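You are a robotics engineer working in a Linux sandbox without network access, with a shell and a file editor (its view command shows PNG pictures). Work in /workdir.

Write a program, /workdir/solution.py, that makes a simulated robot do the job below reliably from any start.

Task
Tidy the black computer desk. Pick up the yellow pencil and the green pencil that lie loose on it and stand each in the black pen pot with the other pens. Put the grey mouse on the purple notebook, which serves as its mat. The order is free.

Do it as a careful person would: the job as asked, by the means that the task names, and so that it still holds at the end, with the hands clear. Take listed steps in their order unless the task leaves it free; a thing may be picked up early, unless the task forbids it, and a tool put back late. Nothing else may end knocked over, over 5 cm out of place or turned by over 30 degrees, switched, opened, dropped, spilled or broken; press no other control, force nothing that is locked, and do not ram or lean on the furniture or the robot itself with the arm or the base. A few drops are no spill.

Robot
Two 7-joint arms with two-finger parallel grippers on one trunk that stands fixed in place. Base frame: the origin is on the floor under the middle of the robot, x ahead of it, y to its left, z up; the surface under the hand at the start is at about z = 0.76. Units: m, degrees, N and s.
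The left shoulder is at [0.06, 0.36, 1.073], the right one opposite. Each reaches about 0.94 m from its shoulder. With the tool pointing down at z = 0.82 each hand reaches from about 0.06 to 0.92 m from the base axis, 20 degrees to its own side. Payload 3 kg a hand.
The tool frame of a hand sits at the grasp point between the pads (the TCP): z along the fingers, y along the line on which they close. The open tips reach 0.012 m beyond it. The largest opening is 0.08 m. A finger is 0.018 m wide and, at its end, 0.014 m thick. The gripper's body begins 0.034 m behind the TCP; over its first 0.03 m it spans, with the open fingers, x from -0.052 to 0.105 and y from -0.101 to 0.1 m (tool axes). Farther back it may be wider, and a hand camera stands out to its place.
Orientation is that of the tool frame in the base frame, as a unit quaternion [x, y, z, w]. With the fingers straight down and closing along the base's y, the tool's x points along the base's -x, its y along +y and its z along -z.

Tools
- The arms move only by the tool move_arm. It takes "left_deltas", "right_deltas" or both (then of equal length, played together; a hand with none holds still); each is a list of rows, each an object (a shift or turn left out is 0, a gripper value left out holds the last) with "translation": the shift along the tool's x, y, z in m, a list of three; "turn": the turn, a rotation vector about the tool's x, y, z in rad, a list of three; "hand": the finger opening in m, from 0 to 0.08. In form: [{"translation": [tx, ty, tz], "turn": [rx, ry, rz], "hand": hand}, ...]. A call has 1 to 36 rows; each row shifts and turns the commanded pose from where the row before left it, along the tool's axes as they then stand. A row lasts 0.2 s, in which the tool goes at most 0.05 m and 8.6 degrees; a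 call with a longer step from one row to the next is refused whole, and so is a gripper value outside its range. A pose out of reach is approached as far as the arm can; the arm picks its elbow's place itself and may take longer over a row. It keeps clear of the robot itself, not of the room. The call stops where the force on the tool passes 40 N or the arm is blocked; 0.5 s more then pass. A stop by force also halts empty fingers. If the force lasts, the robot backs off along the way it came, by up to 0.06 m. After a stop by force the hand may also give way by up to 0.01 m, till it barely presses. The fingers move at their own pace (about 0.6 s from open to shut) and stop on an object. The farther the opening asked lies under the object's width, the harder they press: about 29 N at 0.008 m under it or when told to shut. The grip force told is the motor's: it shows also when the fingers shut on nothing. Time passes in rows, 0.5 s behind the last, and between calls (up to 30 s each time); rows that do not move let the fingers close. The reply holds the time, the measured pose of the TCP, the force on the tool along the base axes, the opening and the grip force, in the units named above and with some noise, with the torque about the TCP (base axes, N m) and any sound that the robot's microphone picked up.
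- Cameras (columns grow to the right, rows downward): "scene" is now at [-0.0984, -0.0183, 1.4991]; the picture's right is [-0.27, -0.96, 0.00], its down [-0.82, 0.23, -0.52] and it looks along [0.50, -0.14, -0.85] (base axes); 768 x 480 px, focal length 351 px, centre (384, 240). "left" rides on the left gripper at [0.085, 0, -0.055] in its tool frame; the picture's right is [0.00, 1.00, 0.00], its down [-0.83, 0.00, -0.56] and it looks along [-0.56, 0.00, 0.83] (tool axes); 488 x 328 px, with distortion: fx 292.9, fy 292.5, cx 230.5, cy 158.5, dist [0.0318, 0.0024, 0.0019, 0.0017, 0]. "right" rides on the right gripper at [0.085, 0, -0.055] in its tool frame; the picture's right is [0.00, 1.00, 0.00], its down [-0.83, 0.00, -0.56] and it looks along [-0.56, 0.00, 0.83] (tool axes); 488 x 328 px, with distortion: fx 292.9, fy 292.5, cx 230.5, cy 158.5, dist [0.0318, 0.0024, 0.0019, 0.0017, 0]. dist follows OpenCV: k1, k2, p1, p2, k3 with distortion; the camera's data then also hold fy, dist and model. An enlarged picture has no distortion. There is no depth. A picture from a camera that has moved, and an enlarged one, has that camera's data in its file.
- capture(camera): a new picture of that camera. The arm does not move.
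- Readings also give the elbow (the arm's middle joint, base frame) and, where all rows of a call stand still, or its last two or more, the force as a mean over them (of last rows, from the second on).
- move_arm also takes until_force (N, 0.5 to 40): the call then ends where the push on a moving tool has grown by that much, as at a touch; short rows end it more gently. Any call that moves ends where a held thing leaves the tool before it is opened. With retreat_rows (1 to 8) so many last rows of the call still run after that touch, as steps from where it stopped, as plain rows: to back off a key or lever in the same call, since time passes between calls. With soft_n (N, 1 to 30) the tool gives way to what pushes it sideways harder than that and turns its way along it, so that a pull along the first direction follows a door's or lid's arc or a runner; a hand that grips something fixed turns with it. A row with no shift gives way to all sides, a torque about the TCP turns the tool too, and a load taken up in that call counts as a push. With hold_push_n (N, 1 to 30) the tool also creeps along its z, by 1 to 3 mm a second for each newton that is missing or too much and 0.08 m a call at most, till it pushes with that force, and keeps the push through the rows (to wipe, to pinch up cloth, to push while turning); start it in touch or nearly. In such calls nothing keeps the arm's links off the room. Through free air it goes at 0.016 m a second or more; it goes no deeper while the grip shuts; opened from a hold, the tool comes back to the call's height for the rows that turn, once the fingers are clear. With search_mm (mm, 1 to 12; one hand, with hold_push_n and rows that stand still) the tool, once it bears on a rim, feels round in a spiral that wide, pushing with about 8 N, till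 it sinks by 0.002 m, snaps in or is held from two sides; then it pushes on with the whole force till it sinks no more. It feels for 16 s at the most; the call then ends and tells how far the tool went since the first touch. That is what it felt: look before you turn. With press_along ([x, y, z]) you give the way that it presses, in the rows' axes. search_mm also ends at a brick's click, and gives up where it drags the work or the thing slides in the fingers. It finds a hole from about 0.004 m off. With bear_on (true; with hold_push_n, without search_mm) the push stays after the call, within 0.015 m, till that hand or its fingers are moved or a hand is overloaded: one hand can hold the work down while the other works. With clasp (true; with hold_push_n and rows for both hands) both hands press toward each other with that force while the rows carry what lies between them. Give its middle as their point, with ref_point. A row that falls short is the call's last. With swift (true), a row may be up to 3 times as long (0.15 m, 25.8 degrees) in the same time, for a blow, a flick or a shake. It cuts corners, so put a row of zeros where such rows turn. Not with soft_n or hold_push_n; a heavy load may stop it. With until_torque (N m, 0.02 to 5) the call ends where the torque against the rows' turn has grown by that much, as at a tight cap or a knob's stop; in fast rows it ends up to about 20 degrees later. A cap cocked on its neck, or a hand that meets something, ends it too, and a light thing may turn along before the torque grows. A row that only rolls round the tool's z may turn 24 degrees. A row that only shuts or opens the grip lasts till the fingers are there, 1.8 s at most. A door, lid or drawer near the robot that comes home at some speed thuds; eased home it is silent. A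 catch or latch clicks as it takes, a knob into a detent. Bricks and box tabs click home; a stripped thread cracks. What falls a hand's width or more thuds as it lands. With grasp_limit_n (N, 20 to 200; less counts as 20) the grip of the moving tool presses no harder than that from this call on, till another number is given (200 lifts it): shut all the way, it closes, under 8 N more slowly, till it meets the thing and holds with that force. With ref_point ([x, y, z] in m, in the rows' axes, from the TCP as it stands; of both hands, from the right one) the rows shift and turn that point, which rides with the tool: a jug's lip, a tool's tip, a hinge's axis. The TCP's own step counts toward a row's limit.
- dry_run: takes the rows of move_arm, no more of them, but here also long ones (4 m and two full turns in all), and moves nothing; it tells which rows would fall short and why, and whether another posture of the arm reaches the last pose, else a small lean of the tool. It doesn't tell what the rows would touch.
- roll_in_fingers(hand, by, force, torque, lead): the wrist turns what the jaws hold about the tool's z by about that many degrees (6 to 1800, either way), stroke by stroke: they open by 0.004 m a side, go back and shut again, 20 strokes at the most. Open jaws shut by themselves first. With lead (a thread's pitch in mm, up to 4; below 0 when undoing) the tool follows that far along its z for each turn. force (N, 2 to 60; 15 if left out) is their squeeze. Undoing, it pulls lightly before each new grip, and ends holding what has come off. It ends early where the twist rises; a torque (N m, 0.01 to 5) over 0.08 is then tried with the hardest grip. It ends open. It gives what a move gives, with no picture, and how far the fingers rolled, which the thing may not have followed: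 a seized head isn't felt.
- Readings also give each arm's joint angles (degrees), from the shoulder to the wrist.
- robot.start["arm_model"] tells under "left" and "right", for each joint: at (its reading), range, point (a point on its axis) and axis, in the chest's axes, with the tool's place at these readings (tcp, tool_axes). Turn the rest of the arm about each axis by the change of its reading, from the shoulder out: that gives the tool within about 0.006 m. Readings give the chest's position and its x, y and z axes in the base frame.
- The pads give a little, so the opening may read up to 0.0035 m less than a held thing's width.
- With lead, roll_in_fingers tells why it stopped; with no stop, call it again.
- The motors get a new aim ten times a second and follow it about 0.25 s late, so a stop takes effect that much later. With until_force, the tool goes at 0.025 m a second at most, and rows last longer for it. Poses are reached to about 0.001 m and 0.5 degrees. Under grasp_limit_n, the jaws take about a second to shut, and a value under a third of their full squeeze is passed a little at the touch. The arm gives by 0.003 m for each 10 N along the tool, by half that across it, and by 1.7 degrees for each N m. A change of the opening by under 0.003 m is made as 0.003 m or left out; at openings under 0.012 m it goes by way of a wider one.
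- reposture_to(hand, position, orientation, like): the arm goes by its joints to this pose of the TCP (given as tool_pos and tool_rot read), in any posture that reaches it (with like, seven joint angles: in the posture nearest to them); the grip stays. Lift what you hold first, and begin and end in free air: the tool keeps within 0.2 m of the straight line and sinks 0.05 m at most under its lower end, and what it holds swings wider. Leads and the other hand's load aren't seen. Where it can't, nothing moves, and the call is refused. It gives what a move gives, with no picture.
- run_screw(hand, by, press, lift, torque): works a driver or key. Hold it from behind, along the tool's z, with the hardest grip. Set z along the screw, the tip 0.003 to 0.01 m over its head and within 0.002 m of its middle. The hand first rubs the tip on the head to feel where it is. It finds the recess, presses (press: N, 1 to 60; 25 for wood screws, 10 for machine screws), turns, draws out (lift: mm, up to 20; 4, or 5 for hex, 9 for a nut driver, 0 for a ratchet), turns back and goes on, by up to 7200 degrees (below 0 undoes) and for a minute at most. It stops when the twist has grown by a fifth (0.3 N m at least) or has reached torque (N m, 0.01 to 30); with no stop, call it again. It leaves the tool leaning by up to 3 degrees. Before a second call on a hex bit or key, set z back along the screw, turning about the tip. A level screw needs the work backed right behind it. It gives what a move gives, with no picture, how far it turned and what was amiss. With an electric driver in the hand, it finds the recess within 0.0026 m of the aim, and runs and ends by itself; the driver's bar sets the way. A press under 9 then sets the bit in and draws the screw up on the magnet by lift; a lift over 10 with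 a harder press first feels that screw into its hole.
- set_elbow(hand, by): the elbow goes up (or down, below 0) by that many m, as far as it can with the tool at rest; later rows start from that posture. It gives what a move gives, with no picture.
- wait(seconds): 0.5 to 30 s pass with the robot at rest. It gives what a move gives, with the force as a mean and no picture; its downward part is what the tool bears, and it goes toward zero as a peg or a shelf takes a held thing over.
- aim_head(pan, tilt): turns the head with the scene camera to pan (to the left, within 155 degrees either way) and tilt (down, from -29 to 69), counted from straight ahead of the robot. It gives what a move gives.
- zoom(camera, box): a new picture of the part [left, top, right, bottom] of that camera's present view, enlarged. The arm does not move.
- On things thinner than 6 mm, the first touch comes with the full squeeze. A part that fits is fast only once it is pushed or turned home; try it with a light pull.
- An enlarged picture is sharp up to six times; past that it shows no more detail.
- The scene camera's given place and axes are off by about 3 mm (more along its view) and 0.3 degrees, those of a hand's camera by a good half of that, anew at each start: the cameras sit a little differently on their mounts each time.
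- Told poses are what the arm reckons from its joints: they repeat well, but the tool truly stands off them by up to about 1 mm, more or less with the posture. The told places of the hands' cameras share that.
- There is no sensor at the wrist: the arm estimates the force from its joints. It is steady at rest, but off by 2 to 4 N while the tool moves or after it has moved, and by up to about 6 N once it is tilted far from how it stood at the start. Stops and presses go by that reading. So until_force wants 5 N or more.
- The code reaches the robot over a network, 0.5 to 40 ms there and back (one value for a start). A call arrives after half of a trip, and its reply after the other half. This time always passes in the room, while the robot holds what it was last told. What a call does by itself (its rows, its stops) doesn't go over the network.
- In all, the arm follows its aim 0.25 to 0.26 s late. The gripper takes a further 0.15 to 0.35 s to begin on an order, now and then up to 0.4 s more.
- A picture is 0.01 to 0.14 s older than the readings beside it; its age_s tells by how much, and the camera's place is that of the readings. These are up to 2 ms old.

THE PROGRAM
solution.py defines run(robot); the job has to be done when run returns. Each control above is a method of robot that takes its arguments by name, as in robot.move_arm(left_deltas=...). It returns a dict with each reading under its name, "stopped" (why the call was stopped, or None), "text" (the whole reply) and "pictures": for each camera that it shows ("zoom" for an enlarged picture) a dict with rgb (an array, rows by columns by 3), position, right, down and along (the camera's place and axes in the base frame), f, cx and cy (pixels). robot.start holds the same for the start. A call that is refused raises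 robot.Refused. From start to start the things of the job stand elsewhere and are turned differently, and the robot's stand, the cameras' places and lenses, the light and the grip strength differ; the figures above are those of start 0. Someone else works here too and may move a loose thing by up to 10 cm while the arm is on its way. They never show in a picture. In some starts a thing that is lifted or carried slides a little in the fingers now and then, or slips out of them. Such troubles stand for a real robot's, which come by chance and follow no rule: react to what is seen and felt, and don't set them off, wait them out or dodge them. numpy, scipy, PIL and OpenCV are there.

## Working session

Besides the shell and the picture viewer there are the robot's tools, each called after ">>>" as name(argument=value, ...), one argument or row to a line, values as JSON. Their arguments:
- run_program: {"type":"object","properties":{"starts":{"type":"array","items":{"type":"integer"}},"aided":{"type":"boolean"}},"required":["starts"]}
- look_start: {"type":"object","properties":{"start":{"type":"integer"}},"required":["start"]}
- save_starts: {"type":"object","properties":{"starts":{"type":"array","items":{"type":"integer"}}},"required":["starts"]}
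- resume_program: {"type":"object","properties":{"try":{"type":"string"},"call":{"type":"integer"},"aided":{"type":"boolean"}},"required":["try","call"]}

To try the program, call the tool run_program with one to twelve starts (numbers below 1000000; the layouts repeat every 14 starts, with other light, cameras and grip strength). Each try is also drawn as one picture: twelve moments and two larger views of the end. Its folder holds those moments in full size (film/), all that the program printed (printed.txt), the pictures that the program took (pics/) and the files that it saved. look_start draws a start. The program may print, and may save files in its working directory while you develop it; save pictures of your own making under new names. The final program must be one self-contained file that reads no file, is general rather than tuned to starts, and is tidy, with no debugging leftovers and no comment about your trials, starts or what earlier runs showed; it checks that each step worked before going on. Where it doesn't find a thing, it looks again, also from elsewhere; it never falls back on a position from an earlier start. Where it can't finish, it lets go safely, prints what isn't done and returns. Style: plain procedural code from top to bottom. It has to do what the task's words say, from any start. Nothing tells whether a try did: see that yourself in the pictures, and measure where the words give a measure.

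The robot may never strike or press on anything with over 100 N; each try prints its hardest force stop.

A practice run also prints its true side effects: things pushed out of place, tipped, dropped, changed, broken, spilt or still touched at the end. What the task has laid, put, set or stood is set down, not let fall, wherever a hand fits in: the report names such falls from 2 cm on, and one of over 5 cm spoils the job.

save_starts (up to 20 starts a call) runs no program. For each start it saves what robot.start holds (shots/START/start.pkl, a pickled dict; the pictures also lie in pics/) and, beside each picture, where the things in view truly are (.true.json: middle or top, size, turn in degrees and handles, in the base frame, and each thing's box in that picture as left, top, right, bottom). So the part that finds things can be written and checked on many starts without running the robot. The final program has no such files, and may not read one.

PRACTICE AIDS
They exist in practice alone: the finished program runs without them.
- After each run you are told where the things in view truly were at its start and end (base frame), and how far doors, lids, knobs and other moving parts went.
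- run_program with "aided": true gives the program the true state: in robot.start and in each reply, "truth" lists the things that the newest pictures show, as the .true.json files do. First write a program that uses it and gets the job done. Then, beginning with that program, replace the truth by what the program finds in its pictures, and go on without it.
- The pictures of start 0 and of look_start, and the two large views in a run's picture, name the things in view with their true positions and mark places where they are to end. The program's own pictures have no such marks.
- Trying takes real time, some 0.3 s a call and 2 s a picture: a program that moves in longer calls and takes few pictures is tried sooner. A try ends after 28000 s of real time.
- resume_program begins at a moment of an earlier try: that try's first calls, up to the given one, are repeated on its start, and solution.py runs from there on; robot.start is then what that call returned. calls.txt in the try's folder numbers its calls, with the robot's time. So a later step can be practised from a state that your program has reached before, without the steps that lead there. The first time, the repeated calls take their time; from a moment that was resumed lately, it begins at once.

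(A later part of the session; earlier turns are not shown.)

```bash
cd /workdir/dev; cat p0_head.py p1_kin.py
```

```text
"""Tidy the desk: stand two pencils in the pen pot and put the mouse on the notebook."""
import cv2
import numpy as np
from scipy import ndimage, optimize
from scipy.spatial.transform import Rotation

SIDES = ("left", "right")
UP = np.array([0.0, 0.0, 1.0])

# Sizes of the furniture and of the things (m).
DESK_Z = 0.76
DESK_SIZE = np.array([0.56, 0.84])
SCREEN_ON_DESK = np.array([0.083, -0.12])     # from the desk's middle: to its back, to its left
SCREEN_WIDTH, SCREEN_BOTTOM, SCREEN_TOP = 0.442, DESK_Z + 0.065, DESK_Z + 0.344
SIZE = {"keyboard": np.array([0.135, 0.44, 0.026]),
        "notebook": np.array([0.21, 0.155, 0.013]),
        "mouse": np.array([0.112, 0.063, 0.038])}
# The mouse as a stack of rings: share of its length, share of its width, shift to its front, height, fall to its front.
MOUSE_RINGS = ((0.95, 0.75, 0.0, 0.002, 0.03), (1.02, 1.0, 0.0, 0.0155, 0.06),
               (0.82, 0.86, 0.001, 0.028, 0.07), (0.45, 0.4, -0.01, 0.036, 0.05))
MOUSE_TILTS = np.radians([0, -10, 10, -20, 20, -30, 30, -45, 45])
PENCILS = ("yellow pencil", "green pencil")
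PENCIL_LENGTH, PENCIL_RADIUS, PENCIL_TOP = 0.175, 0.004, 0.0065
PAINT = np.array([0.024, 0.162])              # where a pencil's paint begins and ends, from the eraser
POT_RADIUS, POT_BORE, POT_FLOOR, POT_RIM = 0.04, 0.036, DESK_Z + 0.004, DESK_Z + 0.098
# What may stand in the pot, by colour: length, radius, the share of the length where the colour begins, the top's colour.
STICKS = {"white": (0.135, 0.01, 0.35, "red"), "blue": (0.141, 0.0055, 0.25, "silver"),
          "red": (0.141, 0.0055, 0.25, "silver"), "black": (0.141, 0.0055, 0.25, "silver"),
          **{name: (PENCIL_LENGTH, PENCIL_RADIUS, 0.2, None) for name in PENCILS}}

# The hand, in tool axes.
CAMERA_AT = np.array([0.085, 0.0, -0.055])
CAMERA_AXES = np.array([[0.0, 1.0, 0.0], [-0.827, 0.0, -0.563], [-0.563, 0.0, 0.827]])
FINGERTIP, FINGER_HALF_WIDTH = 0.012, 0.009
WIDE_OPEN, PENCIL_OPENING = 0.08, 0.018
HAND_BOXES = np.array([[[-0.021, -0.101, -0.065], [0.021, 0.101, -0.034]],
                       [[-0.031, -0.103, -0.100], [0.031, 0.103, -0.065]],
                       [[-0.055, -0.018, -0.085], [-0.031, 0.018, -0.044]],
                       [[0.074, -0.016, -0.086], [0.108, 0.016, -0.053]],
                       [[0.031, -0.008, -0.108], [0.074, 0.008, -0.074]]])
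WRIST_BALLS = np.array([[0, 0, -0.245, 0.055], [0, 0, -0.19, 0.06], [0, 0, -0.135, 0.05],
                        [0, 0.055, -0.125, 0.035], [0, -0.055, -0.125, 0.035]])
HAND_BALLS = np.array([[0, 0.06, -0.06, 0.05], [0, -0.06, -0.06, 0.05], [0, 0, -0.02, 0.05], [0.08, 0, -0.07, 0.035]])

rng = np.random.default_rng(0)
arms = {}       # each arm's joint model
now = {}        # the robot's latest readings
mounts = {}     # how far each hand's camera sits from its told place, in its own axes
world = {}      # what has been seen, by name


# ---------------------------------------------------------------- geometry

def norm(v):
    return np.linalg.norm(v, axis=-1)


def unit(v):
    v = np.asarray(v, float)
    return v / np.maximum(norm(v), 1e-9)[..., None]


def heading(yaw):
    """Level unit vectors at these angles (rad)."""
    yaw = np.asarray(yaw, float)
    return np.stack([np.cos(yaw), np.sin(yaw), np.zeros_like(yaw)], -1)


def yaw_of(v):
    return np.arctan2(v[..., 1], v[..., 0])


def turn(axis, angle):
    """Rotation matrices about these axes by these angles (rad)."""
    vectors = unit(axis) * np.asarray(angle, float)[..., None]
    return Rotation.from_rotvec(vectors.reshape(-1, 3)).as_matrix().reshape(vectors.shape + (3,))


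def swing(a, b):
    """The shortest rotations that take the unit vectors a to b."""
    axis = np.cross(a, b)
    return turn(axis, np.arctan2(norm(axis), np.sum(a * b, -1)))


def apply(rotation, v):
    return (rotation @ np.asarray(v, float)[..., None])[..., 0]


def grid(*values):
    """Every combination of these values, one to a row."""
    return np.stack(np.meshgrid(*values, indexing="ij"), -1).reshape(-1, len(values))


def into(frame, points):
    """Base-frame points in the axes of a thing that has a place and a yaw."""
    return (points - frame["at"]) @ turn(UP, frame["yaw"])


def out_of(frame, points):
    return frame["at"] + points @ turn(UP, frame["yaw"]).T


def box_distance(points, half):
    """Signed distance of points from a box that is centred on their origin."""
    over = np.abs(points) - half
    outside = np.maximum(over, 0)
    return np.sqrt(np.einsum("...i,...i", outside, outside)) + np.minimum(over.max(-1), 0)


def segment_distance(points, a, b):
    along = np.clip(np.sum((points - a) * (b - a), -1) / np.sum((b - a) ** 2, -1), 0, 1)
    return norm(points - a - along[..., None] * (b - a))


def box_points(low, high, spacing):
    """Points on the faces of a box."""
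    points = grid(*[np.linspace(a, b, int(np.ceil((b - a) / spacing)) + 1) for a, b in zip(low, high)])
    return points[np.any(np.isclose(points, low) | np.isclose(points, high), 1)]


def ramp(value, low, high):
    return np.clip((value - low) / (high - low), 0, 1)


def shortfall(value, wanted):
    """0 where the value is as large as wanted, growing to 1 where it is nil."""
    return np.maximum(1 - value / wanted, 0) ** 2


# ---------------------------------------------------------------- the arms' kinematics

def learn_arms(start):
    chest = np.array(start["chest position"], float)
    axes = np.array(start["chest axes"], float)
    for side in SIDES:
        model = start["arm_model"][side]
        joint_axes = unit(np.array(model["axis"]) @ axes)
        arms[side] = {"at": np.array(model["at"]), "range": np.array(model["range"]).T,
                      "point": chest + np.array(model["point"]) @ axes, "axis": joint_axes,
                      "cross": np.cross(np.eye(3), joint_axes[:, None]),
                      "tcp": chest + np.array(model["tcp"]) @ axes,
                      "tool": Rotation.from_matrix((np.array(model["tool_axes"]) @ axes).T).as_matrix()}


def shoulder(side):
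    return arms[side]["point"][0]


def joints(side):
    return np.array(now[side + "_joint angles"], float)


def tool(side):
    return np.array(now[side + "_tool_pos"], float), Rotation.from_quat(now[side + "_tool_rot"]).as_matrix()


def forward(side, q):
    """Tool place, tool axes, joint points and joint axes for rows of joint angles."""
    arm = arms[side]
    angles = np.radians(q - arm["at"])
    rotation = np.tile(np.eye(3), (len(q), 1, 1))
    place = np.tile(arm["point"][0], (len(q), 1))
    links = np.diff(np.vstack([arm["point"], arm["tcp"]]), axis=0)
    points, axes = [], []
    for j, cross in enumerate(arm["cross"]):
        points.append(place)
        axes.append(rotation @ arm["axis"][j])
        angle = angles[:, j, None, None]
        rotation = rotation @ (np.eye(3) + np.sin(angle) * cross + (1 - np.cos(angle)) * (cross @ cross))
        place = place + rotation @ links[j]
    return place, rotation @ arm["tool"], np.stack(points, 1), np.stack(axes, 1)


def inverse(side, places, rotations, q, rounds=12, relax=0.0):
    """Joint angles near q for these tool poses, whether they get there, and how freely the tool moves there.

    With relax, the spare joint motion is spent on getting away from the joints' limits.
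    """
    low, high = arms[side]["range"]
    for step in range(rounds + 1):
        place, rotation, points, axes = forward(side, q)
        twist = 0.5 * np.cross(rotation, rotations, axis=1).sum(2)
        error = np.hstack([places - place, 0.3 * twist])
        jacobian = np.concatenate([np.cross(axes, place[:, None] - points), 0.3 * axes], 2)
        square = jacobian.transpose(0, 2, 1) @ jacobian
        if step == rounds:
            break
        ease = -relax * (step < rounds - 6) * ((2 * q - low - high) / (high - low)) ** 3
        wanted = error - apply(jacobian.transpose(0, 2, 1), ease)
        change = ease + (jacobian @ np.linalg.solve(square + 3e-4 * np.eye(6), wanted[..., None]))[..., 0]
        change /= np.maximum(np.abs(change).max(1, keepdims=True) / 0.4, 1)
        q = np.clip(q + np.degrees(change), low + 4, high - 4)
    reached = (norm(error) < 0.002) & (np.sum(rotation * rotations, (1, 2)) > 2.9)
    return q, reached, np.sqrt(np.maximum(np.linalg.eigvalsh(square)[:, 0], 0))


def seed_postures(side, places):
    """Random elbow-up postures that point roughly at these places."""
    arm = arms[side]
    q = rng.uniform([-40, -40, -50, 60, -140, 20, -190], [40, 50, 50, 140, 140, 130, 100], (len(places), 7))
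    ahead = np.c_[q[:, :1] * 0, q[:, 1:]]
    wrist = forward(side, ahead)[2][:, 4] - shoulder(side)
    bearing = np.angle(np.exp(1j * (yaw_of(places - shoulder(side)) - yaw_of(wrist))))
    q[:, 0] = np.degrees(bearing) * arm["axis"][0][2]
    return q


# ---------------------------------------------------------------- what the arms may hit

def hand_boxes(opening):
    """The hand with its fingers, as boxes in tool axes."""
    inner = opening / 2
    finger = np.array([[[-0.009, inner, -0.008], [0.009, inner + 0.014, FINGERTIP]],
                       [[-0.010, inner, -0.020], [0.010, inner + 0.020, -0.008]],
                       [[-0.011, inner, -0.034], [0.011, inner + 0.026, -0.020]]])
    return np.concatenate([HAND_BOXES, finger, np.sort(finger * [1, -1, 1], axis=1)])


def hand_points(opening, load=None):
    """Points on the hand and on what it holds."""
    return np.vstack([box_points(low, high, 0.036) for low, high in hand_boxes(opening)] + ([load["points"]] if load else []))


def finger_points(opening):
    return np.vstack([box_points(low, high, 0.009) for low, high in hand_boxes(opening)[len(HAND_BOXES):]])


def names(load):
    return (load["name"],) if load else ()


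def arm_balls(side, q):
    """Balls that cover the arm from the upper arm to the flange, then coarse ones for the hand."""
    place, rotation, points, axes = forward(side, q)
    top, elbow, wrist = points[:, 2], points[:, 3], points[:, 4]
    forearm = unit(axes[:, 4] * np.sum(axes[:, 4] * (wrist - elbow), 1, keepdims=True))
    balls = [(top + t * (shoulder(side) - top), 0.07) for t in (0.55, 0.25)]
    balls += [(elbow + s * axes[:, 3], 0.07) for s in (-0.05, 0.05)]
    balls += [(wrist - t * forearm, 0.07) for t in (0.31, 0.23)]
    balls += [(wrist - t * forearm + s * axes[:, 5], r)
              for t, s, r in ((0.15, 0.03, 0.06), (0.15, -0.03, 0.06), (0.08, 0.06, 0.05), (0.08, -0.06, 0.05),
                              (0, 0.075, 0.055), (0, -0.075, 0.055), (0, 0, 0.06))]
    balls += [(place + rotation @ ball[:3], ball[3]) for ball in np.vstack([WRIST_BALLS, HAND_BALLS])]
    return np.stack([centre for centre, _ in balls], 1), np.array([radius for _, radius in balls])


def solids(skip=()):
    """The things seen so far, as upright boxes: their frame and their half sizes."""
    boxes = []
    if "desk" in world:
        desk = world["desk"]
        for at, half in (([0.016, 0, 0.205], [0.022, 0.236, 0.155]), ([0.07, 0, 0.15], [0.04, 0.05, 0.15]),
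                         ([0.045, 0, 0], [0.111, 0.112, 0.012])):
            boxes.append(({"at": out_of(desk, np.r_[SCREEN_ON_DESK, 0] + at), "yaw": desk["yaw"]}, np.array(half)))
    for name, size in SIZE.items():
        if name in world and name not in skip:
            boxes.append((world[name], size * [0.5, 0.5, 1]))
    return boxes


def thing_gap(points, skip=()):
    """Distance of points from the things on the desk."""
    gap = np.ones(points.shape[:-1])
    for frame, half in solids(skip):
        gap = np.minimum(gap, box_distance(into(frame, points), half))
    if "pot" in world and "pot" not in skip:
        offset = points - world["pot"]["at"]
        beside, above = norm(offset[..., :2]), offset[..., 2]
        flare = POT_RADIUS + np.clip(above - 0.07, 0, 0.03)
        gap = np.minimum(gap, box_distance(np.stack([beside, above], -1), np.stack([flare, flare * 0 + 0.18], -1)))
    for name in PENCILS:
        if name in world and name not in skip:
            gap = np.minimum(gap, segment_distance(points, *world[name]["ends"]) - PENCIL_RADIUS)
    return gap


def room_gap(side, points):
    """How far points lie inside the space that is taken as free: over the desk, round it, and on the way to it."""
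    if "desk" not in world:
        near = 0.3 - norm((points - shoulder(side))[..., :2])
        return np.maximum(near, points[..., 2] - SCREEN_TOP - 0.04)
    flat = points * [1, 1, 0]
    desk = into(world["desk"], points)[..., :2]
    around = -box_distance(desk + [0.15, 0], DESK_SIZE / 2 + [0.2, 0.28])
    between = 0.3 - segment_distance(flat, shoulder(side) * [1, 1, 0], world["desk"]["at"] * [1, 1, 0])
    return np.minimum(np.maximum(around, between), points[..., 2] - DESK_Z)


def arm_gap(side, q, skip=()):
    """The arm's clearance from the room, the things on the desk, and the rest of the robot."""
    centres, radii = arm_balls(side, q)
    links, sizes = centres[:, :-4], radii[:-4]
    gap = np.minimum(np.min(thing_gap(links, skip) - sizes, 1), np.min(room_gap(side, links) - sizes, 1) + 0.015)
    other = SIDES[side == "left"]
    other_centres, other_radii = arm_balls(other, joints(other)[None])
    squares = norm(centres)[..., None] ** 2 + norm(other_centres[0]) ** 2 - 2 * centres @ other_centres[0].T
    gap = np.minimum(gap, np.min(np.sqrt(np.abs(squares)) - radii[:, None] - other_radii, (1, 2)) - 0.03)
    posts = [(shoulder(other), 0.13, 0), (np.array([-0.1, 0, 1.55]), 0.09, 0), (shoulder(side), 0.115, 8)]
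    for top, radius, first in posts:
        to_post = segment_distance(centres[:, first:], top, top * [1, 1, 0]) - radii[first:] - radius
        gap = np.minimum(gap, to_post.min(1))
    to_upper_arm = norm(centres[:, -7:, None] - centres[:, None, :2]) - radii[-7:, None] - radii[:2]
    return np.minimum(gap, to_upper_arm.min((1, 2)))


def placed(places, rotations, points):
    """Points given in tool axes, in the base frame for each tool pose."""
    return places[..., None, :] + points @ np.swapaxes(rotations, -1, -2)


def hand_gap(places, rotations, points, skip=()):
    return thing_gap(placed(places, rotations, points), skip).min(-1)


# ---------------------------------------------------------------- planning

def postures_for(side, chains, skip=(), limit=60, seeds=14):
    """Ways for one arm to run through chains of tool poses, the best first.

    chains holds the places and the rotations (chain, pose, ...) and a cost for each chain.
    A way is (cost, chain, posture at the chain's first pose).
    """
    places, rotations, costs = chains
    stretch = norm(places - 0.207 * rotations[..., 2] - shoulder(side)).max(1)
    room = np.min(thing_gap(placed(places, rotations, WRIST_BALLS[:, :3]), skip) - WRIST_BALLS[:, 3], (1, 2))
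    promise = np.where((stretch < 0.8) & (room > 0.008), costs + 3 * shortfall(room, 0.05) + 2 * ramp(stretch, 0.7, 0.8), np.inf)
    order = np.argsort(promise)[:np.isfinite(promise).sum()]
    low, high = arms[side]["range"]
    for first in range(0, min(len(order), 4 * limit), limit):
        chain = np.repeat(order[first:first + limit], seeds)
        q = seed_postures(side, places[chain, -1])
        q[::seeds] = joints(side)
        q, good, _ = inverse(side, places[chain, -1], rotations[chain, -1], q, 36, 0.15)
        cost = np.zeros(len(q))
        for k in reversed(range(places.shape[1])):
            q, chain, cost = q[good], chain[good], cost[good]
            if not len(q):
                break
            q, good, freedom = inverse(side, places[chain, k], rotations[chain, k], q, 6)
            gap, play = arm_gap(side, q, skip), np.minimum(q - low, high - q).min(1)
            good &= (gap > 0.008) & (play > 7) & (freedom > 0.02)
            cost = np.maximum(cost, 3 * shortfall(gap, 0.05) + 2 * shortfall(play, 30) + 2 * shortfall(freedom, 0.07))
        else:
            if good.any():
                q, chain, cost = q[good], chain[good], cost[good]
                cost += costs[chain] + np.abs(q - joints(side)).max(1) / 300
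                cost += np.sum((q[:, [1, 2, 4]] / [120, 120, 200]) ** 2, 1)
                return [(cost[i], chain[i], q[i]) for i in np.argsort(cost)]
    return []


def strain(side, q, load):
    """For rows of postures: the tool's place, the least clearance, and the cost of a metre's way.

    A load is best kept low and well inside the desk's edges, where it comes to no harm if it slips.
    """
    skip = names(load)
    place, rotation = forward(side, q)[:2]
    points = placed(place, rotation, hand_points(now[side + "_width"]))
    gap = np.min([arm_gap(side, q, skip), thing_gap(points, skip).min(1), room_gap(side, points[:, ::3]).min(1)], 0)
    rate = 1 + 12 * shortfall(gap, 0.03 if load else 0.05)
    if load:
        points = placed(place, rotation, load["points"])
        heights = points[..., 2] - DESK_Z
        gap = np.minimum(gap, np.minimum(thing_gap(points, skip), heights).min(1) + 0.004)
        off_desk = box_distance(into(world["desk"], points.mean(1))[:, :2], DESK_SIZE / 2 - 0.11)
        rate += 40 * heights.mean(1) + 60 * np.maximum(off_desk, 0)
        if "up" in load:
            rate += 300 * np.maximum(heights.min(1) - 0.05, 0)
    return place, gap, rate


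def skimming(places, rotations, load):
    """These tool places, at the height that has the load just clear of the desk or of the low things near it."""
    points = placed(places, rotations, load["points"])
    drop = points[..., 2].min(-1, keepdims=True) - DESK_Z - 0.018
    near = thing_gap(points - drop[..., None] * UP, names(load)).min(-1, keepdims=True) < 0.055
    return places - (drop - SIZE["keyboard"][2] * near) * UP


def cheapest_way(legs):
    """The cost of the best way through layers of nodes, given each leg's cost (layer, to, from), and its nodes."""
    total, before = np.zeros(legs.shape[2]), []
    for leg in legs:
        before.append(np.argmin(leg + total, 1))
        total = np.min(leg + total, 1)
    nodes = [np.argmin(total)]
    for choice in before[::-1]:
        nodes.append(choice[nodes[-1]])
    return total.min(), np.array(nodes[::-1])


def plan_path(side, goal, load=None):
    """The cost of a way clear of everything to a goal posture, and its postures, or None. A load goes in short steps."""
    start = joints(side)
    ends, end_gaps, _ = strain(side, np.array([start, goal]), load)
    sweep, way = np.abs(goal - start).max(), norm(ends[1] - ends[0])
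    count = int(np.clip(max(sweep / 12, way / 0.025) + 2, 2, 20) if load else np.clip(max(sweep / 22, way / 0.1) + 2, 4, 10))
    line, centres = np.linspace(start, goal, count + 1), np.linspace(*ends, count + 1)
    along = np.linspace(0, 1, 4 * count + 1)
    needed = np.minimum(0.014, np.minimum(end_gaps[0] + 0.1 * along, end_gaps[1] + 0.1 * (1 - along)) - 0.004)

    def clearance(path):
        return strain(side, np.vstack([np.linspace(path[:-1], path[1:], 4, False, axis=1).reshape(-1, 7), goal]), load)[1]

    if not load and np.all(clearance(line) > np.maximum(needed, min(0.04, end_gaps.min() - 0.003))):
        return 0, np.linspace(start, goal, int(sweep / 60) + 2)[1:]
    rotations = forward(side, line)[1][:, None]
    if load and "up" in load:
        rotations = swing(rotations @ load["up"], UP) @ rotations
    best, reach = None, min(0.06 + 0.3 * way + sweep / 1200, 0.3)
    for scale, size in ((1, 150), (0.5, 70), (0.2, 50), (0.08, 30)):
        places = centres[:, None] + reach * scale * rng.uniform(-1, 1, (count + 1, size, 3))
        places[:, 0] = centres
        if load:
            places[:, 1::2] = skimming(places[:, 1::2], rotations, load)
        q = inverse(side, places.reshape(-1, 3), np.repeat(rotations[:, 0], size, 0), np.repeat(line, size, 0), 7)[0]
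        q[:size], q[-size:] = start, goal
        q, places, gaps, rates = (part.reshape(count + 1, size, -1) for part in (q, *strain(side, q, load)))
        turns = np.abs(q[1:, :, None] - q[:-1, None]).max(-1)
        steps = norm(places[1:, :, None] - places[:-1, None]) + turns / 400
        lack = np.maximum(needed[::4, None, None] - gaps, 0)
        legs = steps * (rates[1:] + rates[:-1].swapaxes(1, 2)) / 2 + 20 * steps ** 2 + (lack[1:] > 0) * (20 + 1000 * lack[1:])
        legs += 100 * (turns > 50) + 100 * np.maximum(steps - (0.09 if load else 0.25), 0)
        middles = (places[1:, :, None] + places[:-1, None]) / 2
        for _ in range(12):
            cost, nodes = cheapest_way(legs)
            path = q[np.arange(count + 1), nodes]
            faults = np.flatnonzero(np.any((clearance(path) < needed)[1:].reshape(count, 4), 1))
            if not len(faults):
                if np.abs(np.diff(path, axis=0)).max() < 50 and (not best or cost < best[0]):
                    best = cost, path[1:]
                break
            for k in faults:
                legs[k] += 3 * (norm(middles[k] - middles[k, nodes[k + 1], nodes[k]]) < 0.2 * reach * scale)
        centres = places[np.arange(count + 1), nodes]
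        if best and not load and scale < 1:
            break
    return best
```

```bash
cd /workdir/dev; cat p2_move.py p3_see.py p5_look.py p6_survey.py
```

```text
# ---------------------------------------------------------------- moving

def call(action, **arguments):
    """Run one of the robot's controls and note its readings."""
    reply = action(**arguments)
    now.update({key: value for key, value in reply.items() if key != "pictures"})
    if reply.get("stopped") and "until_force" not in arguments: log("STOP", action.__name__, reply["stopped"][:150], [tool(s)[0].round(3) for s in SIDES])  #DBG
    return reply


def glide(robot, side, poses, step=0.02, **options):
    """Move the tool in straight lines through these poses. Returns why it stopped early, or None."""
    place, rotation = tool(side)
    rows = []
    for next_place, next_rotation in poses:
        twist = Rotation.from_matrix(rotation.T @ next_rotation).as_rotvec()
        count = int(np.ceil(max(norm(next_place - place) / step, norm(twist) / min(6 * step, 0.13), 1e-6)))
        for i in range(count):
            axes = rotation @ Rotation.from_rotvec(twist * i / count).as_matrix()
            rows.append({"translation": ((next_place - place) @ axes / count).tolist(),
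                         "turn": (twist / count).tolist()})
        place, rotation = next_place, next_rotation
    for first in range(0, len(rows), 36):
        stopped = call(robot.move_arm, **{side + "_deltas": rows[first:first + 36]}, **options)["stopped"]
        if stopped:
            return stopped
    return None


def shift(robot, side, offset, step=0.02, **options):
    place, rotation = tool(side)
    return glide(robot, side, [(place + offset, rotation)], step, **options)


def set_fingers(robot, side, opening, **options):
    call(robot.move_arm, **{side + "_deltas": [{"hand": float(opening)}, {}, {}]}, **options)
    return now[side + "_width"]


def follow(robot, side, path, load=None):
    """Go through these postures. False where the arm refuses, is stopped, loses its load or ends up otherwise."""
    for q in path:
        place, rotation = forward(side, q[None])[:2]
        try:
            reply = call(robot.reposture_to, hand=side, position=place[0].tolist(), like=q.tolist(),
                         orientation=Rotation.from_matrix(rotation[0]).as_quat().tolist())
        except robot.Refused as refusal:
            log("refused", q.round(), refusal)  #DBG
            return False
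        elbows = forward(side, np.array([q, joints(side)]))[2][:, 3]
        if reply["stopped"] or norm(elbows[0] - elbows[1]) > 0.06 or np.abs(joints(side) - q)[3:].max() > 25:
            log("follow off", q.round(), joints(side), reply["stopped"])  #DBG
            return False
        if load and not holds(side, load):
            log("lost", load["name"], tool(side)[0].round(3))  #DBG
            return False
    return True


def holds(side, load):
    return now[side + "_width"] > 0.4 * load["width"]


def go_to(robot, side, chains, load=None, skip=()):
    """Bring the tool to the first pose of the best chain that can be run. Returns that chain's number, or None."""
    goals = []
    for way in postures_for(side, chains, skip):
        if len(goals) < 6 and all(np.abs(way[2] - other[2]).max() > 25 for other in goals):
            goals.append(way)
    while goals and (not load or holds(side, load)):
        plans = []
        for number, (cost, _, goal) in enumerate(goals):
            plan = None if plans and (not load or cost + 1 > min(plans)[0]) else plan_path(side, goal, load)
            if plan:
                plans.append((cost + plan[0], number, plan[1]))
        log("path", side, [(round(p[0], 1), p[1], len(p[2])) for p in plans])  #DBG
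        if not plans:
            break
        _, number, path = min(plans)
        chain = goals.pop(number)[1]
        if follow(robot, side, path, load):
            return chain
    return None


def rest_pose(side, bearing):
    place = shoulder(side) + 0.33 * heading(bearing) + [0, 0, 0.19]
    return place, turn(UP, bearing) @ np.diag([-1.0, 1.0, -1.0])


def draw_back(robot, side):
    """Before anything is known of the room: draw the hand up and back along its own arm."""
    place, rotation = tool(side)
    bearing = yaw_of(place - shoulder(side))
    glide(robot, side, [(rest_pose(side, bearing)[0], rotation)], 0.04)


def rest(robot, side):
    """Fold the arm up by its own shoulder, out of the head camera's view and the other arm's way."""
    outward = np.sign(shoulder(side)[1])
    poses = [rest_pose(side, outward * bearing) for bearing in (0.15, -0.2, 0.6)]
    if any(norm(tool(side)[0] - place) < 0.02 and np.allclose(tool(side)[1], rotation, atol=0.1) for place, rotation in poses):
        return True
    places, rotations = (np.array(part)[:, None] for part in zip(*poses))
    return go_to(robot, side, (places, rotations, np.arange(3.0))) is not None


def make_room(robot, side):
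    return rest(robot, SIDES[side == "left"])


def touch_down(robot, side, place, rotation):
    """Go slowly to a pose, ending at a light touch. Returns by how much the tool fell short."""
    for force in (6, 9):
        stopped = glide(robot, side, [(place, rotation)], 0.002, until_force=force)
        log("touch", force, stopped and stopped[:40], (1000 * (tool(side)[0] - place)).round(1), now[side + "_force"])  #DBG
        if not stopped or norm(tool(side)[0] - place) < 0.006:
            break
    return norm(tool(side)[0] - place)


def stack(places, rotations, costs, offsets):
    """Chains that come to each pose by way of these offsets from it."""
    places = np.stack([places + offset for offset in offsets] + [places], 1)
    return places, np.repeat(rotations[:, None], places.shape[1], 1), costs


# ---------------------------------------------------------------- pictures

def camera_axes(picture):
    return np.array([picture["right"], picture["down"], picture["along"]], float)


def project(picture, points):
    """Pixel places (column, row) of base-frame points; far outside the picture for points it cannot show."""
    local = (points - picture["position"]) @ camera_axes(picture).T
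    depth = np.maximum(local[..., 2], 1e-3)
    x, y = np.clip(local[..., 0] / depth, -3, 3), np.clip(local[..., 1] / depth, -3, 3)
    k1, k2, p1, p2, k3 = picture.get("dist", np.zeros(5))
    r = np.minimum(x * x + y * y, 2)
    gain = 1 + r * (k1 + r * (k2 + r * k3))
    x, y = x * gain + 2 * p1 * x * y + p2 * (r + 2 * x * x), y * gain + p1 * (r + 2 * y * y) + 2 * p2 * x * y
    pixels = np.stack([picture["cx"] + picture["f"] * x, picture["cy"] + picture.get("fy", picture["f"]) * y], -1)
    return np.where(local[..., 2:] > 0.01, pixels - 0.5, -1e4)


def rays(picture, pixels):
    matrix = np.array([[picture["f"], 0, picture["cx"]], [0, picture.get("fy", picture["f"]), picture["cy"]], [0, 0, 1]])
    flat = cv2.undistortPoints(np.reshape(pixels, (-1, 1, 2)) + 0.5, matrix, np.array(picture.get("dist", np.zeros(5))))
    return unit(np.c_[flat[:, 0], np.ones(len(flat))] @ camera_axes(picture))


def at_height(picture, points, z):
    """Where the lines of sight through these points meet the height z."""
    sight = points - picture["position"]
    return picture["position"] + sight * ((z - picture["position"][2]) / sight[..., 2:])


def sample(picture, image, points):
    """The values of an image of the picture's size at base-frame points; 0 outside it."""
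    pixels = project(picture, points).astype(np.float32).reshape(-1, 2)
    count = len(pixels)
    pixels = np.pad(pixels, ((0, -count % 1024), (0, 0))).reshape(-1, 1024, 2)
    values = cv2.remap(np.asarray(image, np.float32), pixels, None, cv2.INTER_LINEAR)
    return values.reshape((-1,) + image.shape[2:])[:count].reshape(points.shape[:-1] + image.shape[2:])


def in_view(picture, points, border=0):
    pixels = project(picture, points)
    return np.all((pixels >= border) & (pixels <= np.array(picture["rgb"].shape[1::-1]) - 1 - border), -1)


def blur(image, sigma):
    return cv2.GaussianBlur(np.asarray(image, np.float32), (0, 0), sigma)


def hsv(rgb):
    """Hue (degrees), saturation and value (0 to 1)."""
    return np.moveaxis(cv2.cvtColor(np.asarray(rgb, np.float32) / 255, cv2.COLOR_RGB2HSV), -1, 0)


def hue_near(hue, middle, width):
    return ramp(np.abs((hue - middle + 180) % 360 - 180), 1.25 * width, 0.75 * width)


def refine(score, start, steps):
    """Climb from start to the nearest peak of a score."""
    start = np.asarray(start, float)
    result = optimize.minimize(lambda x: -score(x), start, method="Nelder-Mead",
                               options={"initial_simplex": np.vstack([start, start + np.diag(steps)]),
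                                        "xatol": 1e-4, "fatol": 1e-4})
    return result.x, -result.fun


def posed(poses, points):
    """Points of a thing's own frame in the base frame, for each pose (x, y, yaw) of the thing."""
    poses = np.asarray(poses, float)
    return placed(poses * [1, 1, 0], turn(UP, poses[..., 2]), points)


def outline(half, count):
    """Points round a rectangle, and the outward normals there."""
    t = (np.arange(count) + 0.5) / count * 2 - 1
    one = np.ones(count)
    points = np.vstack([np.c_[one, t], np.c_[-one, t], np.c_[t, one], np.c_[t, -one]])
    return points * half, np.trunc(points)


# ---------------------------------------------------------------- finding the desk by its monitor

def find_desk(picture):
    """The desk's middle and yaw, from the violet screen that stands on it, or None."""
    hue, saturation, value = hsv(blur(picture["rgb"], 1))
    violet = hue_near(hue, 249, 15) * ramp(saturation, 0.2, 0.35) * ramp(value, 0.15, 0.25)
    labels, count = ndimage.label(ndimage.binary_opening(violet > 0.5, iterations=2))
    if not count:
        return None
    pixels = np.argwhere(labels == 1 + np.argmax(np.bincount(labels.ravel())[1:]))[:, ::-1]
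    sight = rays(picture, pixels.mean(0))[0]
    middle = np.array([0, (SCREEN_BOTTOM + SCREEN_TOP) / 2])
    if len(pixels) < 500 or sight[2] > -0.1:
        return None
    edge, normals = outline(np.array([SCREEN_WIDTH, SCREEN_TOP - SCREEN_BOTTOM]) / 2, 14)

    def contrast(poses, image, reach):
        inner, outer = (sample(picture, image, posed(poses, np.c_[np.zeros(len(edge)), middle + edge + s * normals]))
                        for s in (-reach, reach))
        return np.mean(inner * (1 - outer), -1)

    guess = at_height(picture, picture["position"] + sight, middle[1])
    offsets = np.arange(-0.24, 0.25, 0.02)
    poses = np.r_[guess[:2], yaw_of(sight)] + grid(offsets, offsets, np.radians(np.arange(-75, 76, 5)))
    scores = contrast(poses, blur(violet, 2), 0.02)
    fits = []
    for pose in poses[np.argsort(-scores)[:6]]:
        for reach in (0.012, 0.005):
            image = blur(violet, 0.5 * reach * picture["f"] / norm(guess - picture["position"]))
            pose, score = refine(lambda x: contrast(x, image, reach), pose, [reach, reach, 3 * reach])
        fits.append((score, *pose))
    score, *pose = max(fits)
    log("desk", np.round(pose, 3), round(score, 2))  #DBG
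    if score < 0.42:
        return None
    return {"at": posed(pose, np.array([[*-SCREEN_ON_DESK, DESK_Z]]))[0], "yaw": pose[2]}


# ---------------------------------------------------------------- looking

def camera_now(robot, camera):
    """A camera's data as it stands, without taking a picture."""
    data = dict(robot.start["pictures"][camera])
    if camera == "scene":
        return now.get("scene", data)
    place, rotation = tool(camera)
    data["position"] = place + rotation @ CAMERA_AT
    data["right"], data["down"], data["along"] = CAMERA_AXES @ rotation.T
    return data


def corrected(picture, camera, load):
    """The picture, prepared, with its camera where it has been found to sit."""
    keep(camera, picture)  #DBG
    picture = dict(picture, position=picture["position"] + mounts.get(camera, np.zeros(3)) @ camera_axes(picture))
    return prepare(picture, load)


def capture(robot, camera, load=None):
    picture = call(robot.capture, camera=camera)["pictures"][camera]
    if camera == "scene":
        now["scene"] = picture
    return corrected(picture, camera, load)


def enlarge(robot, camera, points, load=None):
    """An enlarged picture of the part of a camera's view that holds these points."""
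    data = camera_now(robot, camera)
    full = np.array(data["rgb"].shape[1::-1])
    pixels = np.clip(project(data, points), 0, full)
    size = full * np.clip(np.max(np.ptp(pixels, axis=0) / full), 1 / 6, 0.98)
    corner = np.clip((pixels.min(0) + pixels.max(0) - size) / 2, 0, full - size)
    box = np.r_[corner, corner + size].astype(int).tolist()
    return corrected(call(robot.zoom, camera=camera, box=box)["pictures"]["zoom"], camera, load)


def surroundings(place, reach, height=0.0):
    """Points round a place on the desk, from the desk's top up to a height."""
    ring = place * [1, 1, 0] + reach * heading(np.arange(8) * np.pi / 4)
    return np.vstack([ring + DESK_Z * UP, ring + (DESK_Z + height) * UP])


def hidden(eyes, target):
    """Whether the monitor stands between these eyes and the target."""
    if "desk" not in world:
        return np.zeros(eyes.shape[:-1], bool)
    frame, half = solids()[0]
    sight = target + np.linspace(0.05, 1, 40)[:, None] * (eyes[..., None, :] - target)
    return box_distance(into(frame, sight), half).min(-1) < 0.012


def view_poses(target, eyes, costs, load):
    """One-pose chains that put a hand's camera at one of these places, looking at the target."""
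    costs = np.where(hidden(eyes, target), np.inf, costs)
    rolls = np.arange(12) * np.pi / 6
    along = np.repeat(unit(target - eyes), len(rolls), 0)
    right = apply(swing(-UP, along), heading(np.tile(rolls, len(eyes))))
    rotations = np.stack([right, np.cross(along, right), along], -1) @ CAMERA_AXES
    places = np.repeat(eyes, len(rolls), 0) - rotations @ CAMERA_AT
    gap = hand_gap(places, rotations, hand_points(WIDE_OPEN, load), names(load))
    costs = np.repeat(costs, len(rolls)) + 3 * shortfall(gap, 0.06) + 0.6 * (1 + rotations[:, 2, 2])
    return places[:, None], rotations[:, None], np.where(gap > 0.02, costs, np.inf)


def eyes_around(target, distances, leans, bearings):
    """Places above a target, and each one's distance, lean from upright and bearing."""
    choice = grid(distances, leans, bearings)
    lean = choice[:, 1:2]
    return target + choice[:, :1] * (np.sin(lean) * heading(choice[:, 2]) + np.cos(lean) * UP), choice


def look_down(robot, side, target, distance, load=None):
    """Bring a hand's camera above the target. False where it cannot get there."""
    eyes, choice = eyes_around(target, distance * np.array([1, 1.25, 1.6]), [0.05, 0.3, 0.55, 0.8], np.arange(8) * np.pi / 4)
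    costs = 2.5 * choice[:, 1] + choice[:, 0] / distance
    return go_to(robot, side, view_poses(target, eyes, costs, load), load) is not None


def look_aslant(robot, side, target, distance, lean, before, load=None):
    """Bring a hand's camera to a view of the target at about that lean, unlike the views from the places before."""
    eyes, choice = eyes_around(target, distance * np.array([1, 1.2]), lean * np.array([0.7, 1, 1.3]), np.arange(18) * np.pi / 9)
    apart = np.min([norm(unit(eyes - target) - unit(eye - target)) for eye in before], 0)
    costs = 3 * np.abs(choice[:, 1] - lean) + choice[:, 0] / distance + 10 * shortfall(apart, 0.7)
    return go_to(robot, side, view_poses(target, eyes, np.where(apart > 0.25, costs, np.inf), load), load) is not None


def face(robot, target):
    """Turn the head to a place."""
    sight = target - camera_now(robot, "scene")["position"]
    tilt = np.degrees(np.arctan2(-sight[2], norm(sight[:2])))
    call(robot.aim_head, pan=float(np.clip(np.degrees(yaw_of(sight)), -150, 150)), tilt=float(np.clip(tilt, 0, 68)))
    return capture(robot, "scene")


def nearest_side(place):
    return sorted(SIDES, key=lambda side: norm(shoulder(side) - place))


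# ---------------------------------------------------------------- the survey

def middle_of(name):
    return world[name]["ends"].mean(0) if name in PENCILS else world[name]["at"]


def on_desk(place, margin):
    return box_distance(into(world["desk"], place)[..., :2], DESK_SIZE / 2) < margin


def notice(picture, name):
    """Look for a thing in a picture and note where it is. Returns whether it was seen."""
    if name in PENCILS:
        paint = find_paint(picture, name)
        found = None if paint is None else as_pencil(paint)
    elif name == "pot":
        rough = spot_pot(picture)
        centre = None if rough is None else find_pot(picture, rough, 0.08)
        found = None if centre is None else {"at": centre}
    else:
        found = {"mouse": find_mouse, "notebook": find_notebook, "keyboard": find_keyboard}[name](picture)
    if found:
        world[name] = found
    seen(name, found)  #DBG
    return bool(found)


def search(robot, name, load=None):
    """Look all over the desk for a thing: with the head, then from above with the hands."""
    last = middle_of(name) if name in world else world["desk"]["at"]
    spots = out_of(world["desk"], grid([-0.1], [-0.28, 0, 0.28], [0]))
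    for spot in spots[np.argsort(norm(spots - last))]:
        for side in [load["side"]] if load else nearest_side(spot):
            if make_room(robot, side) and look_down(robot, side, spot, 0.42, load):
                if notice(capture(robot, side, load), name):
                    return True
                break
    return False


def find_the_desk(robot):
    for side in SIDES:
        draw_back(robot, side)
    desk = find_desk(capture(robot, "scene"))
    for pan in (0, -45, 45, -90, 90):
        if desk:
            break
        desk = find_desk(face(robot, 0.7 * heading(np.radians(pan)) + 0.9 * UP))
    if desk:
        world["desk"] = desk
    return bool(desk)


def survey(robot):
    """Find the desk and the things on it."""
    if not find_the_desk(robot):
        return False
    for side in SIDES:
        rest(robot, side)
    picture = face(robot, world["desk"]["at"])
    world["desk"] = find_desk(picture) or world["desk"]
    picture = prepare(picture)
    for name in SIZE:
        notice(picture, name)
    for y in (-0.2, 0.2):
        half = enlarge(robot, "scene", out_of(world["desk"], grid([-0.3, 0.3], [y - 0.25, y + 0.25], [0])))
        for name in ("pot", "mouse") + PENCILS:
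            if name not in world:
                notice(half, name)
    for name in ("pot", "keyboard", "notebook", "mouse") + PENCILS:
        if name not in world:
            search(robot, name)
    return True


def locate(robot, side, name, load=None):
    """Look closely at a thing where it was last seen, and farther round if it is not there. Returns the picture, or None."""
    for distance in (0.28, 0.42, 0.28, None, 0.28):
        if distance is None:
            if not search(robot, name, load) or not make_room(robot, side):
                break
        elif look_down(robot, side, middle_of(name), distance, load):
            before, picture = middle_of(name), capture(robot, side, load)
            if notice(picture, name) and distance < 0.3 and norm(middle_of(name) - before) < 0.08:
                return picture
    return None


def study_pot(robot, side, load=None):
    """Look at the pot from several sides, and note where it is and how everything stands in it."""
    pictures, centres = [], []
    for _ in range(6):
        target = world["pot"]["at"] + 0.11 * UP
        if pictures:
            there = look_aslant(robot, side, target, 0.27, 0.55, [picture["position"] for picture in pictures], load)
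        else:
            there = look_down(robot, side, target, 0.27, load)
        if not there:
            break
        picture = enlarge(robot, side, surroundings(world["pot"]["at"], 0.06, 0.19), load)
        centre = find_pot(picture, world["pot"]["at"], 0.03)
        if centre is None or pictures and norm(centre - centres[0]) > 0.012:
            pictures, centres = [], []
            if not notice(capture(robot, side, load), "pot") and not search(robot, "pot", load):
                break
            continue
        world["pot"]["at"] = centre
        pictures.append(picture)
        centres.append(centre)
        if len(pictures) == 4:
            break
    if len(pictures) < 2:
        return False
    centre, error = reconcile(pictures, centres)
    if side not in mounts:
        mounts[side] = error
    world["pot"] = {"at": centre, "sticks": {}, "side": side}
    pictures = [dict(picture, position=picture["position"] + centre - own) for picture, own in zip(pictures, centres)]
    for colour in STICKS:
        if colour not in names(load):
            ends, score = fit_stick(pictures, colour, world["pot"]["sticks"])
            seen(colour, {"ends": ends, "score": score})  #DBG
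            if score > 0.12:
                world["pot"]["sticks"][colour] = ends
                world.pop(colour, None)
    seen("pot", world["pot"]); log("mount", side, (error * 1000).round(1))  #DBG
    return True


def pot_has_moved(robot, load):
    """Whether the head's camera shows the pot somewhere else than where it was studied."""
    centre = world["pot"]["at"]
    picture = enlarge(robot, "scene", surroundings(centre, 0.12, 0.1), load)
    centres = centre + disc(0.11, 0.003)
    scores = ring_score(picture, centres)
    there = scores[norm(centres - centre) < 0.015].max()
    showing = sample(picture, picture["clear"], surroundings(centre, POT_RADIUS, POT_RIM - DESK_Z)[8:]).mean()
    log("pot check", round(there, 2), round(scores.max(), 2), (1000 * (centres[scores.argmax()] - centre)).round(), "clear", showing)  #DBG
    return there < 0.5 * showing and scores.max() > there + 0.15
```

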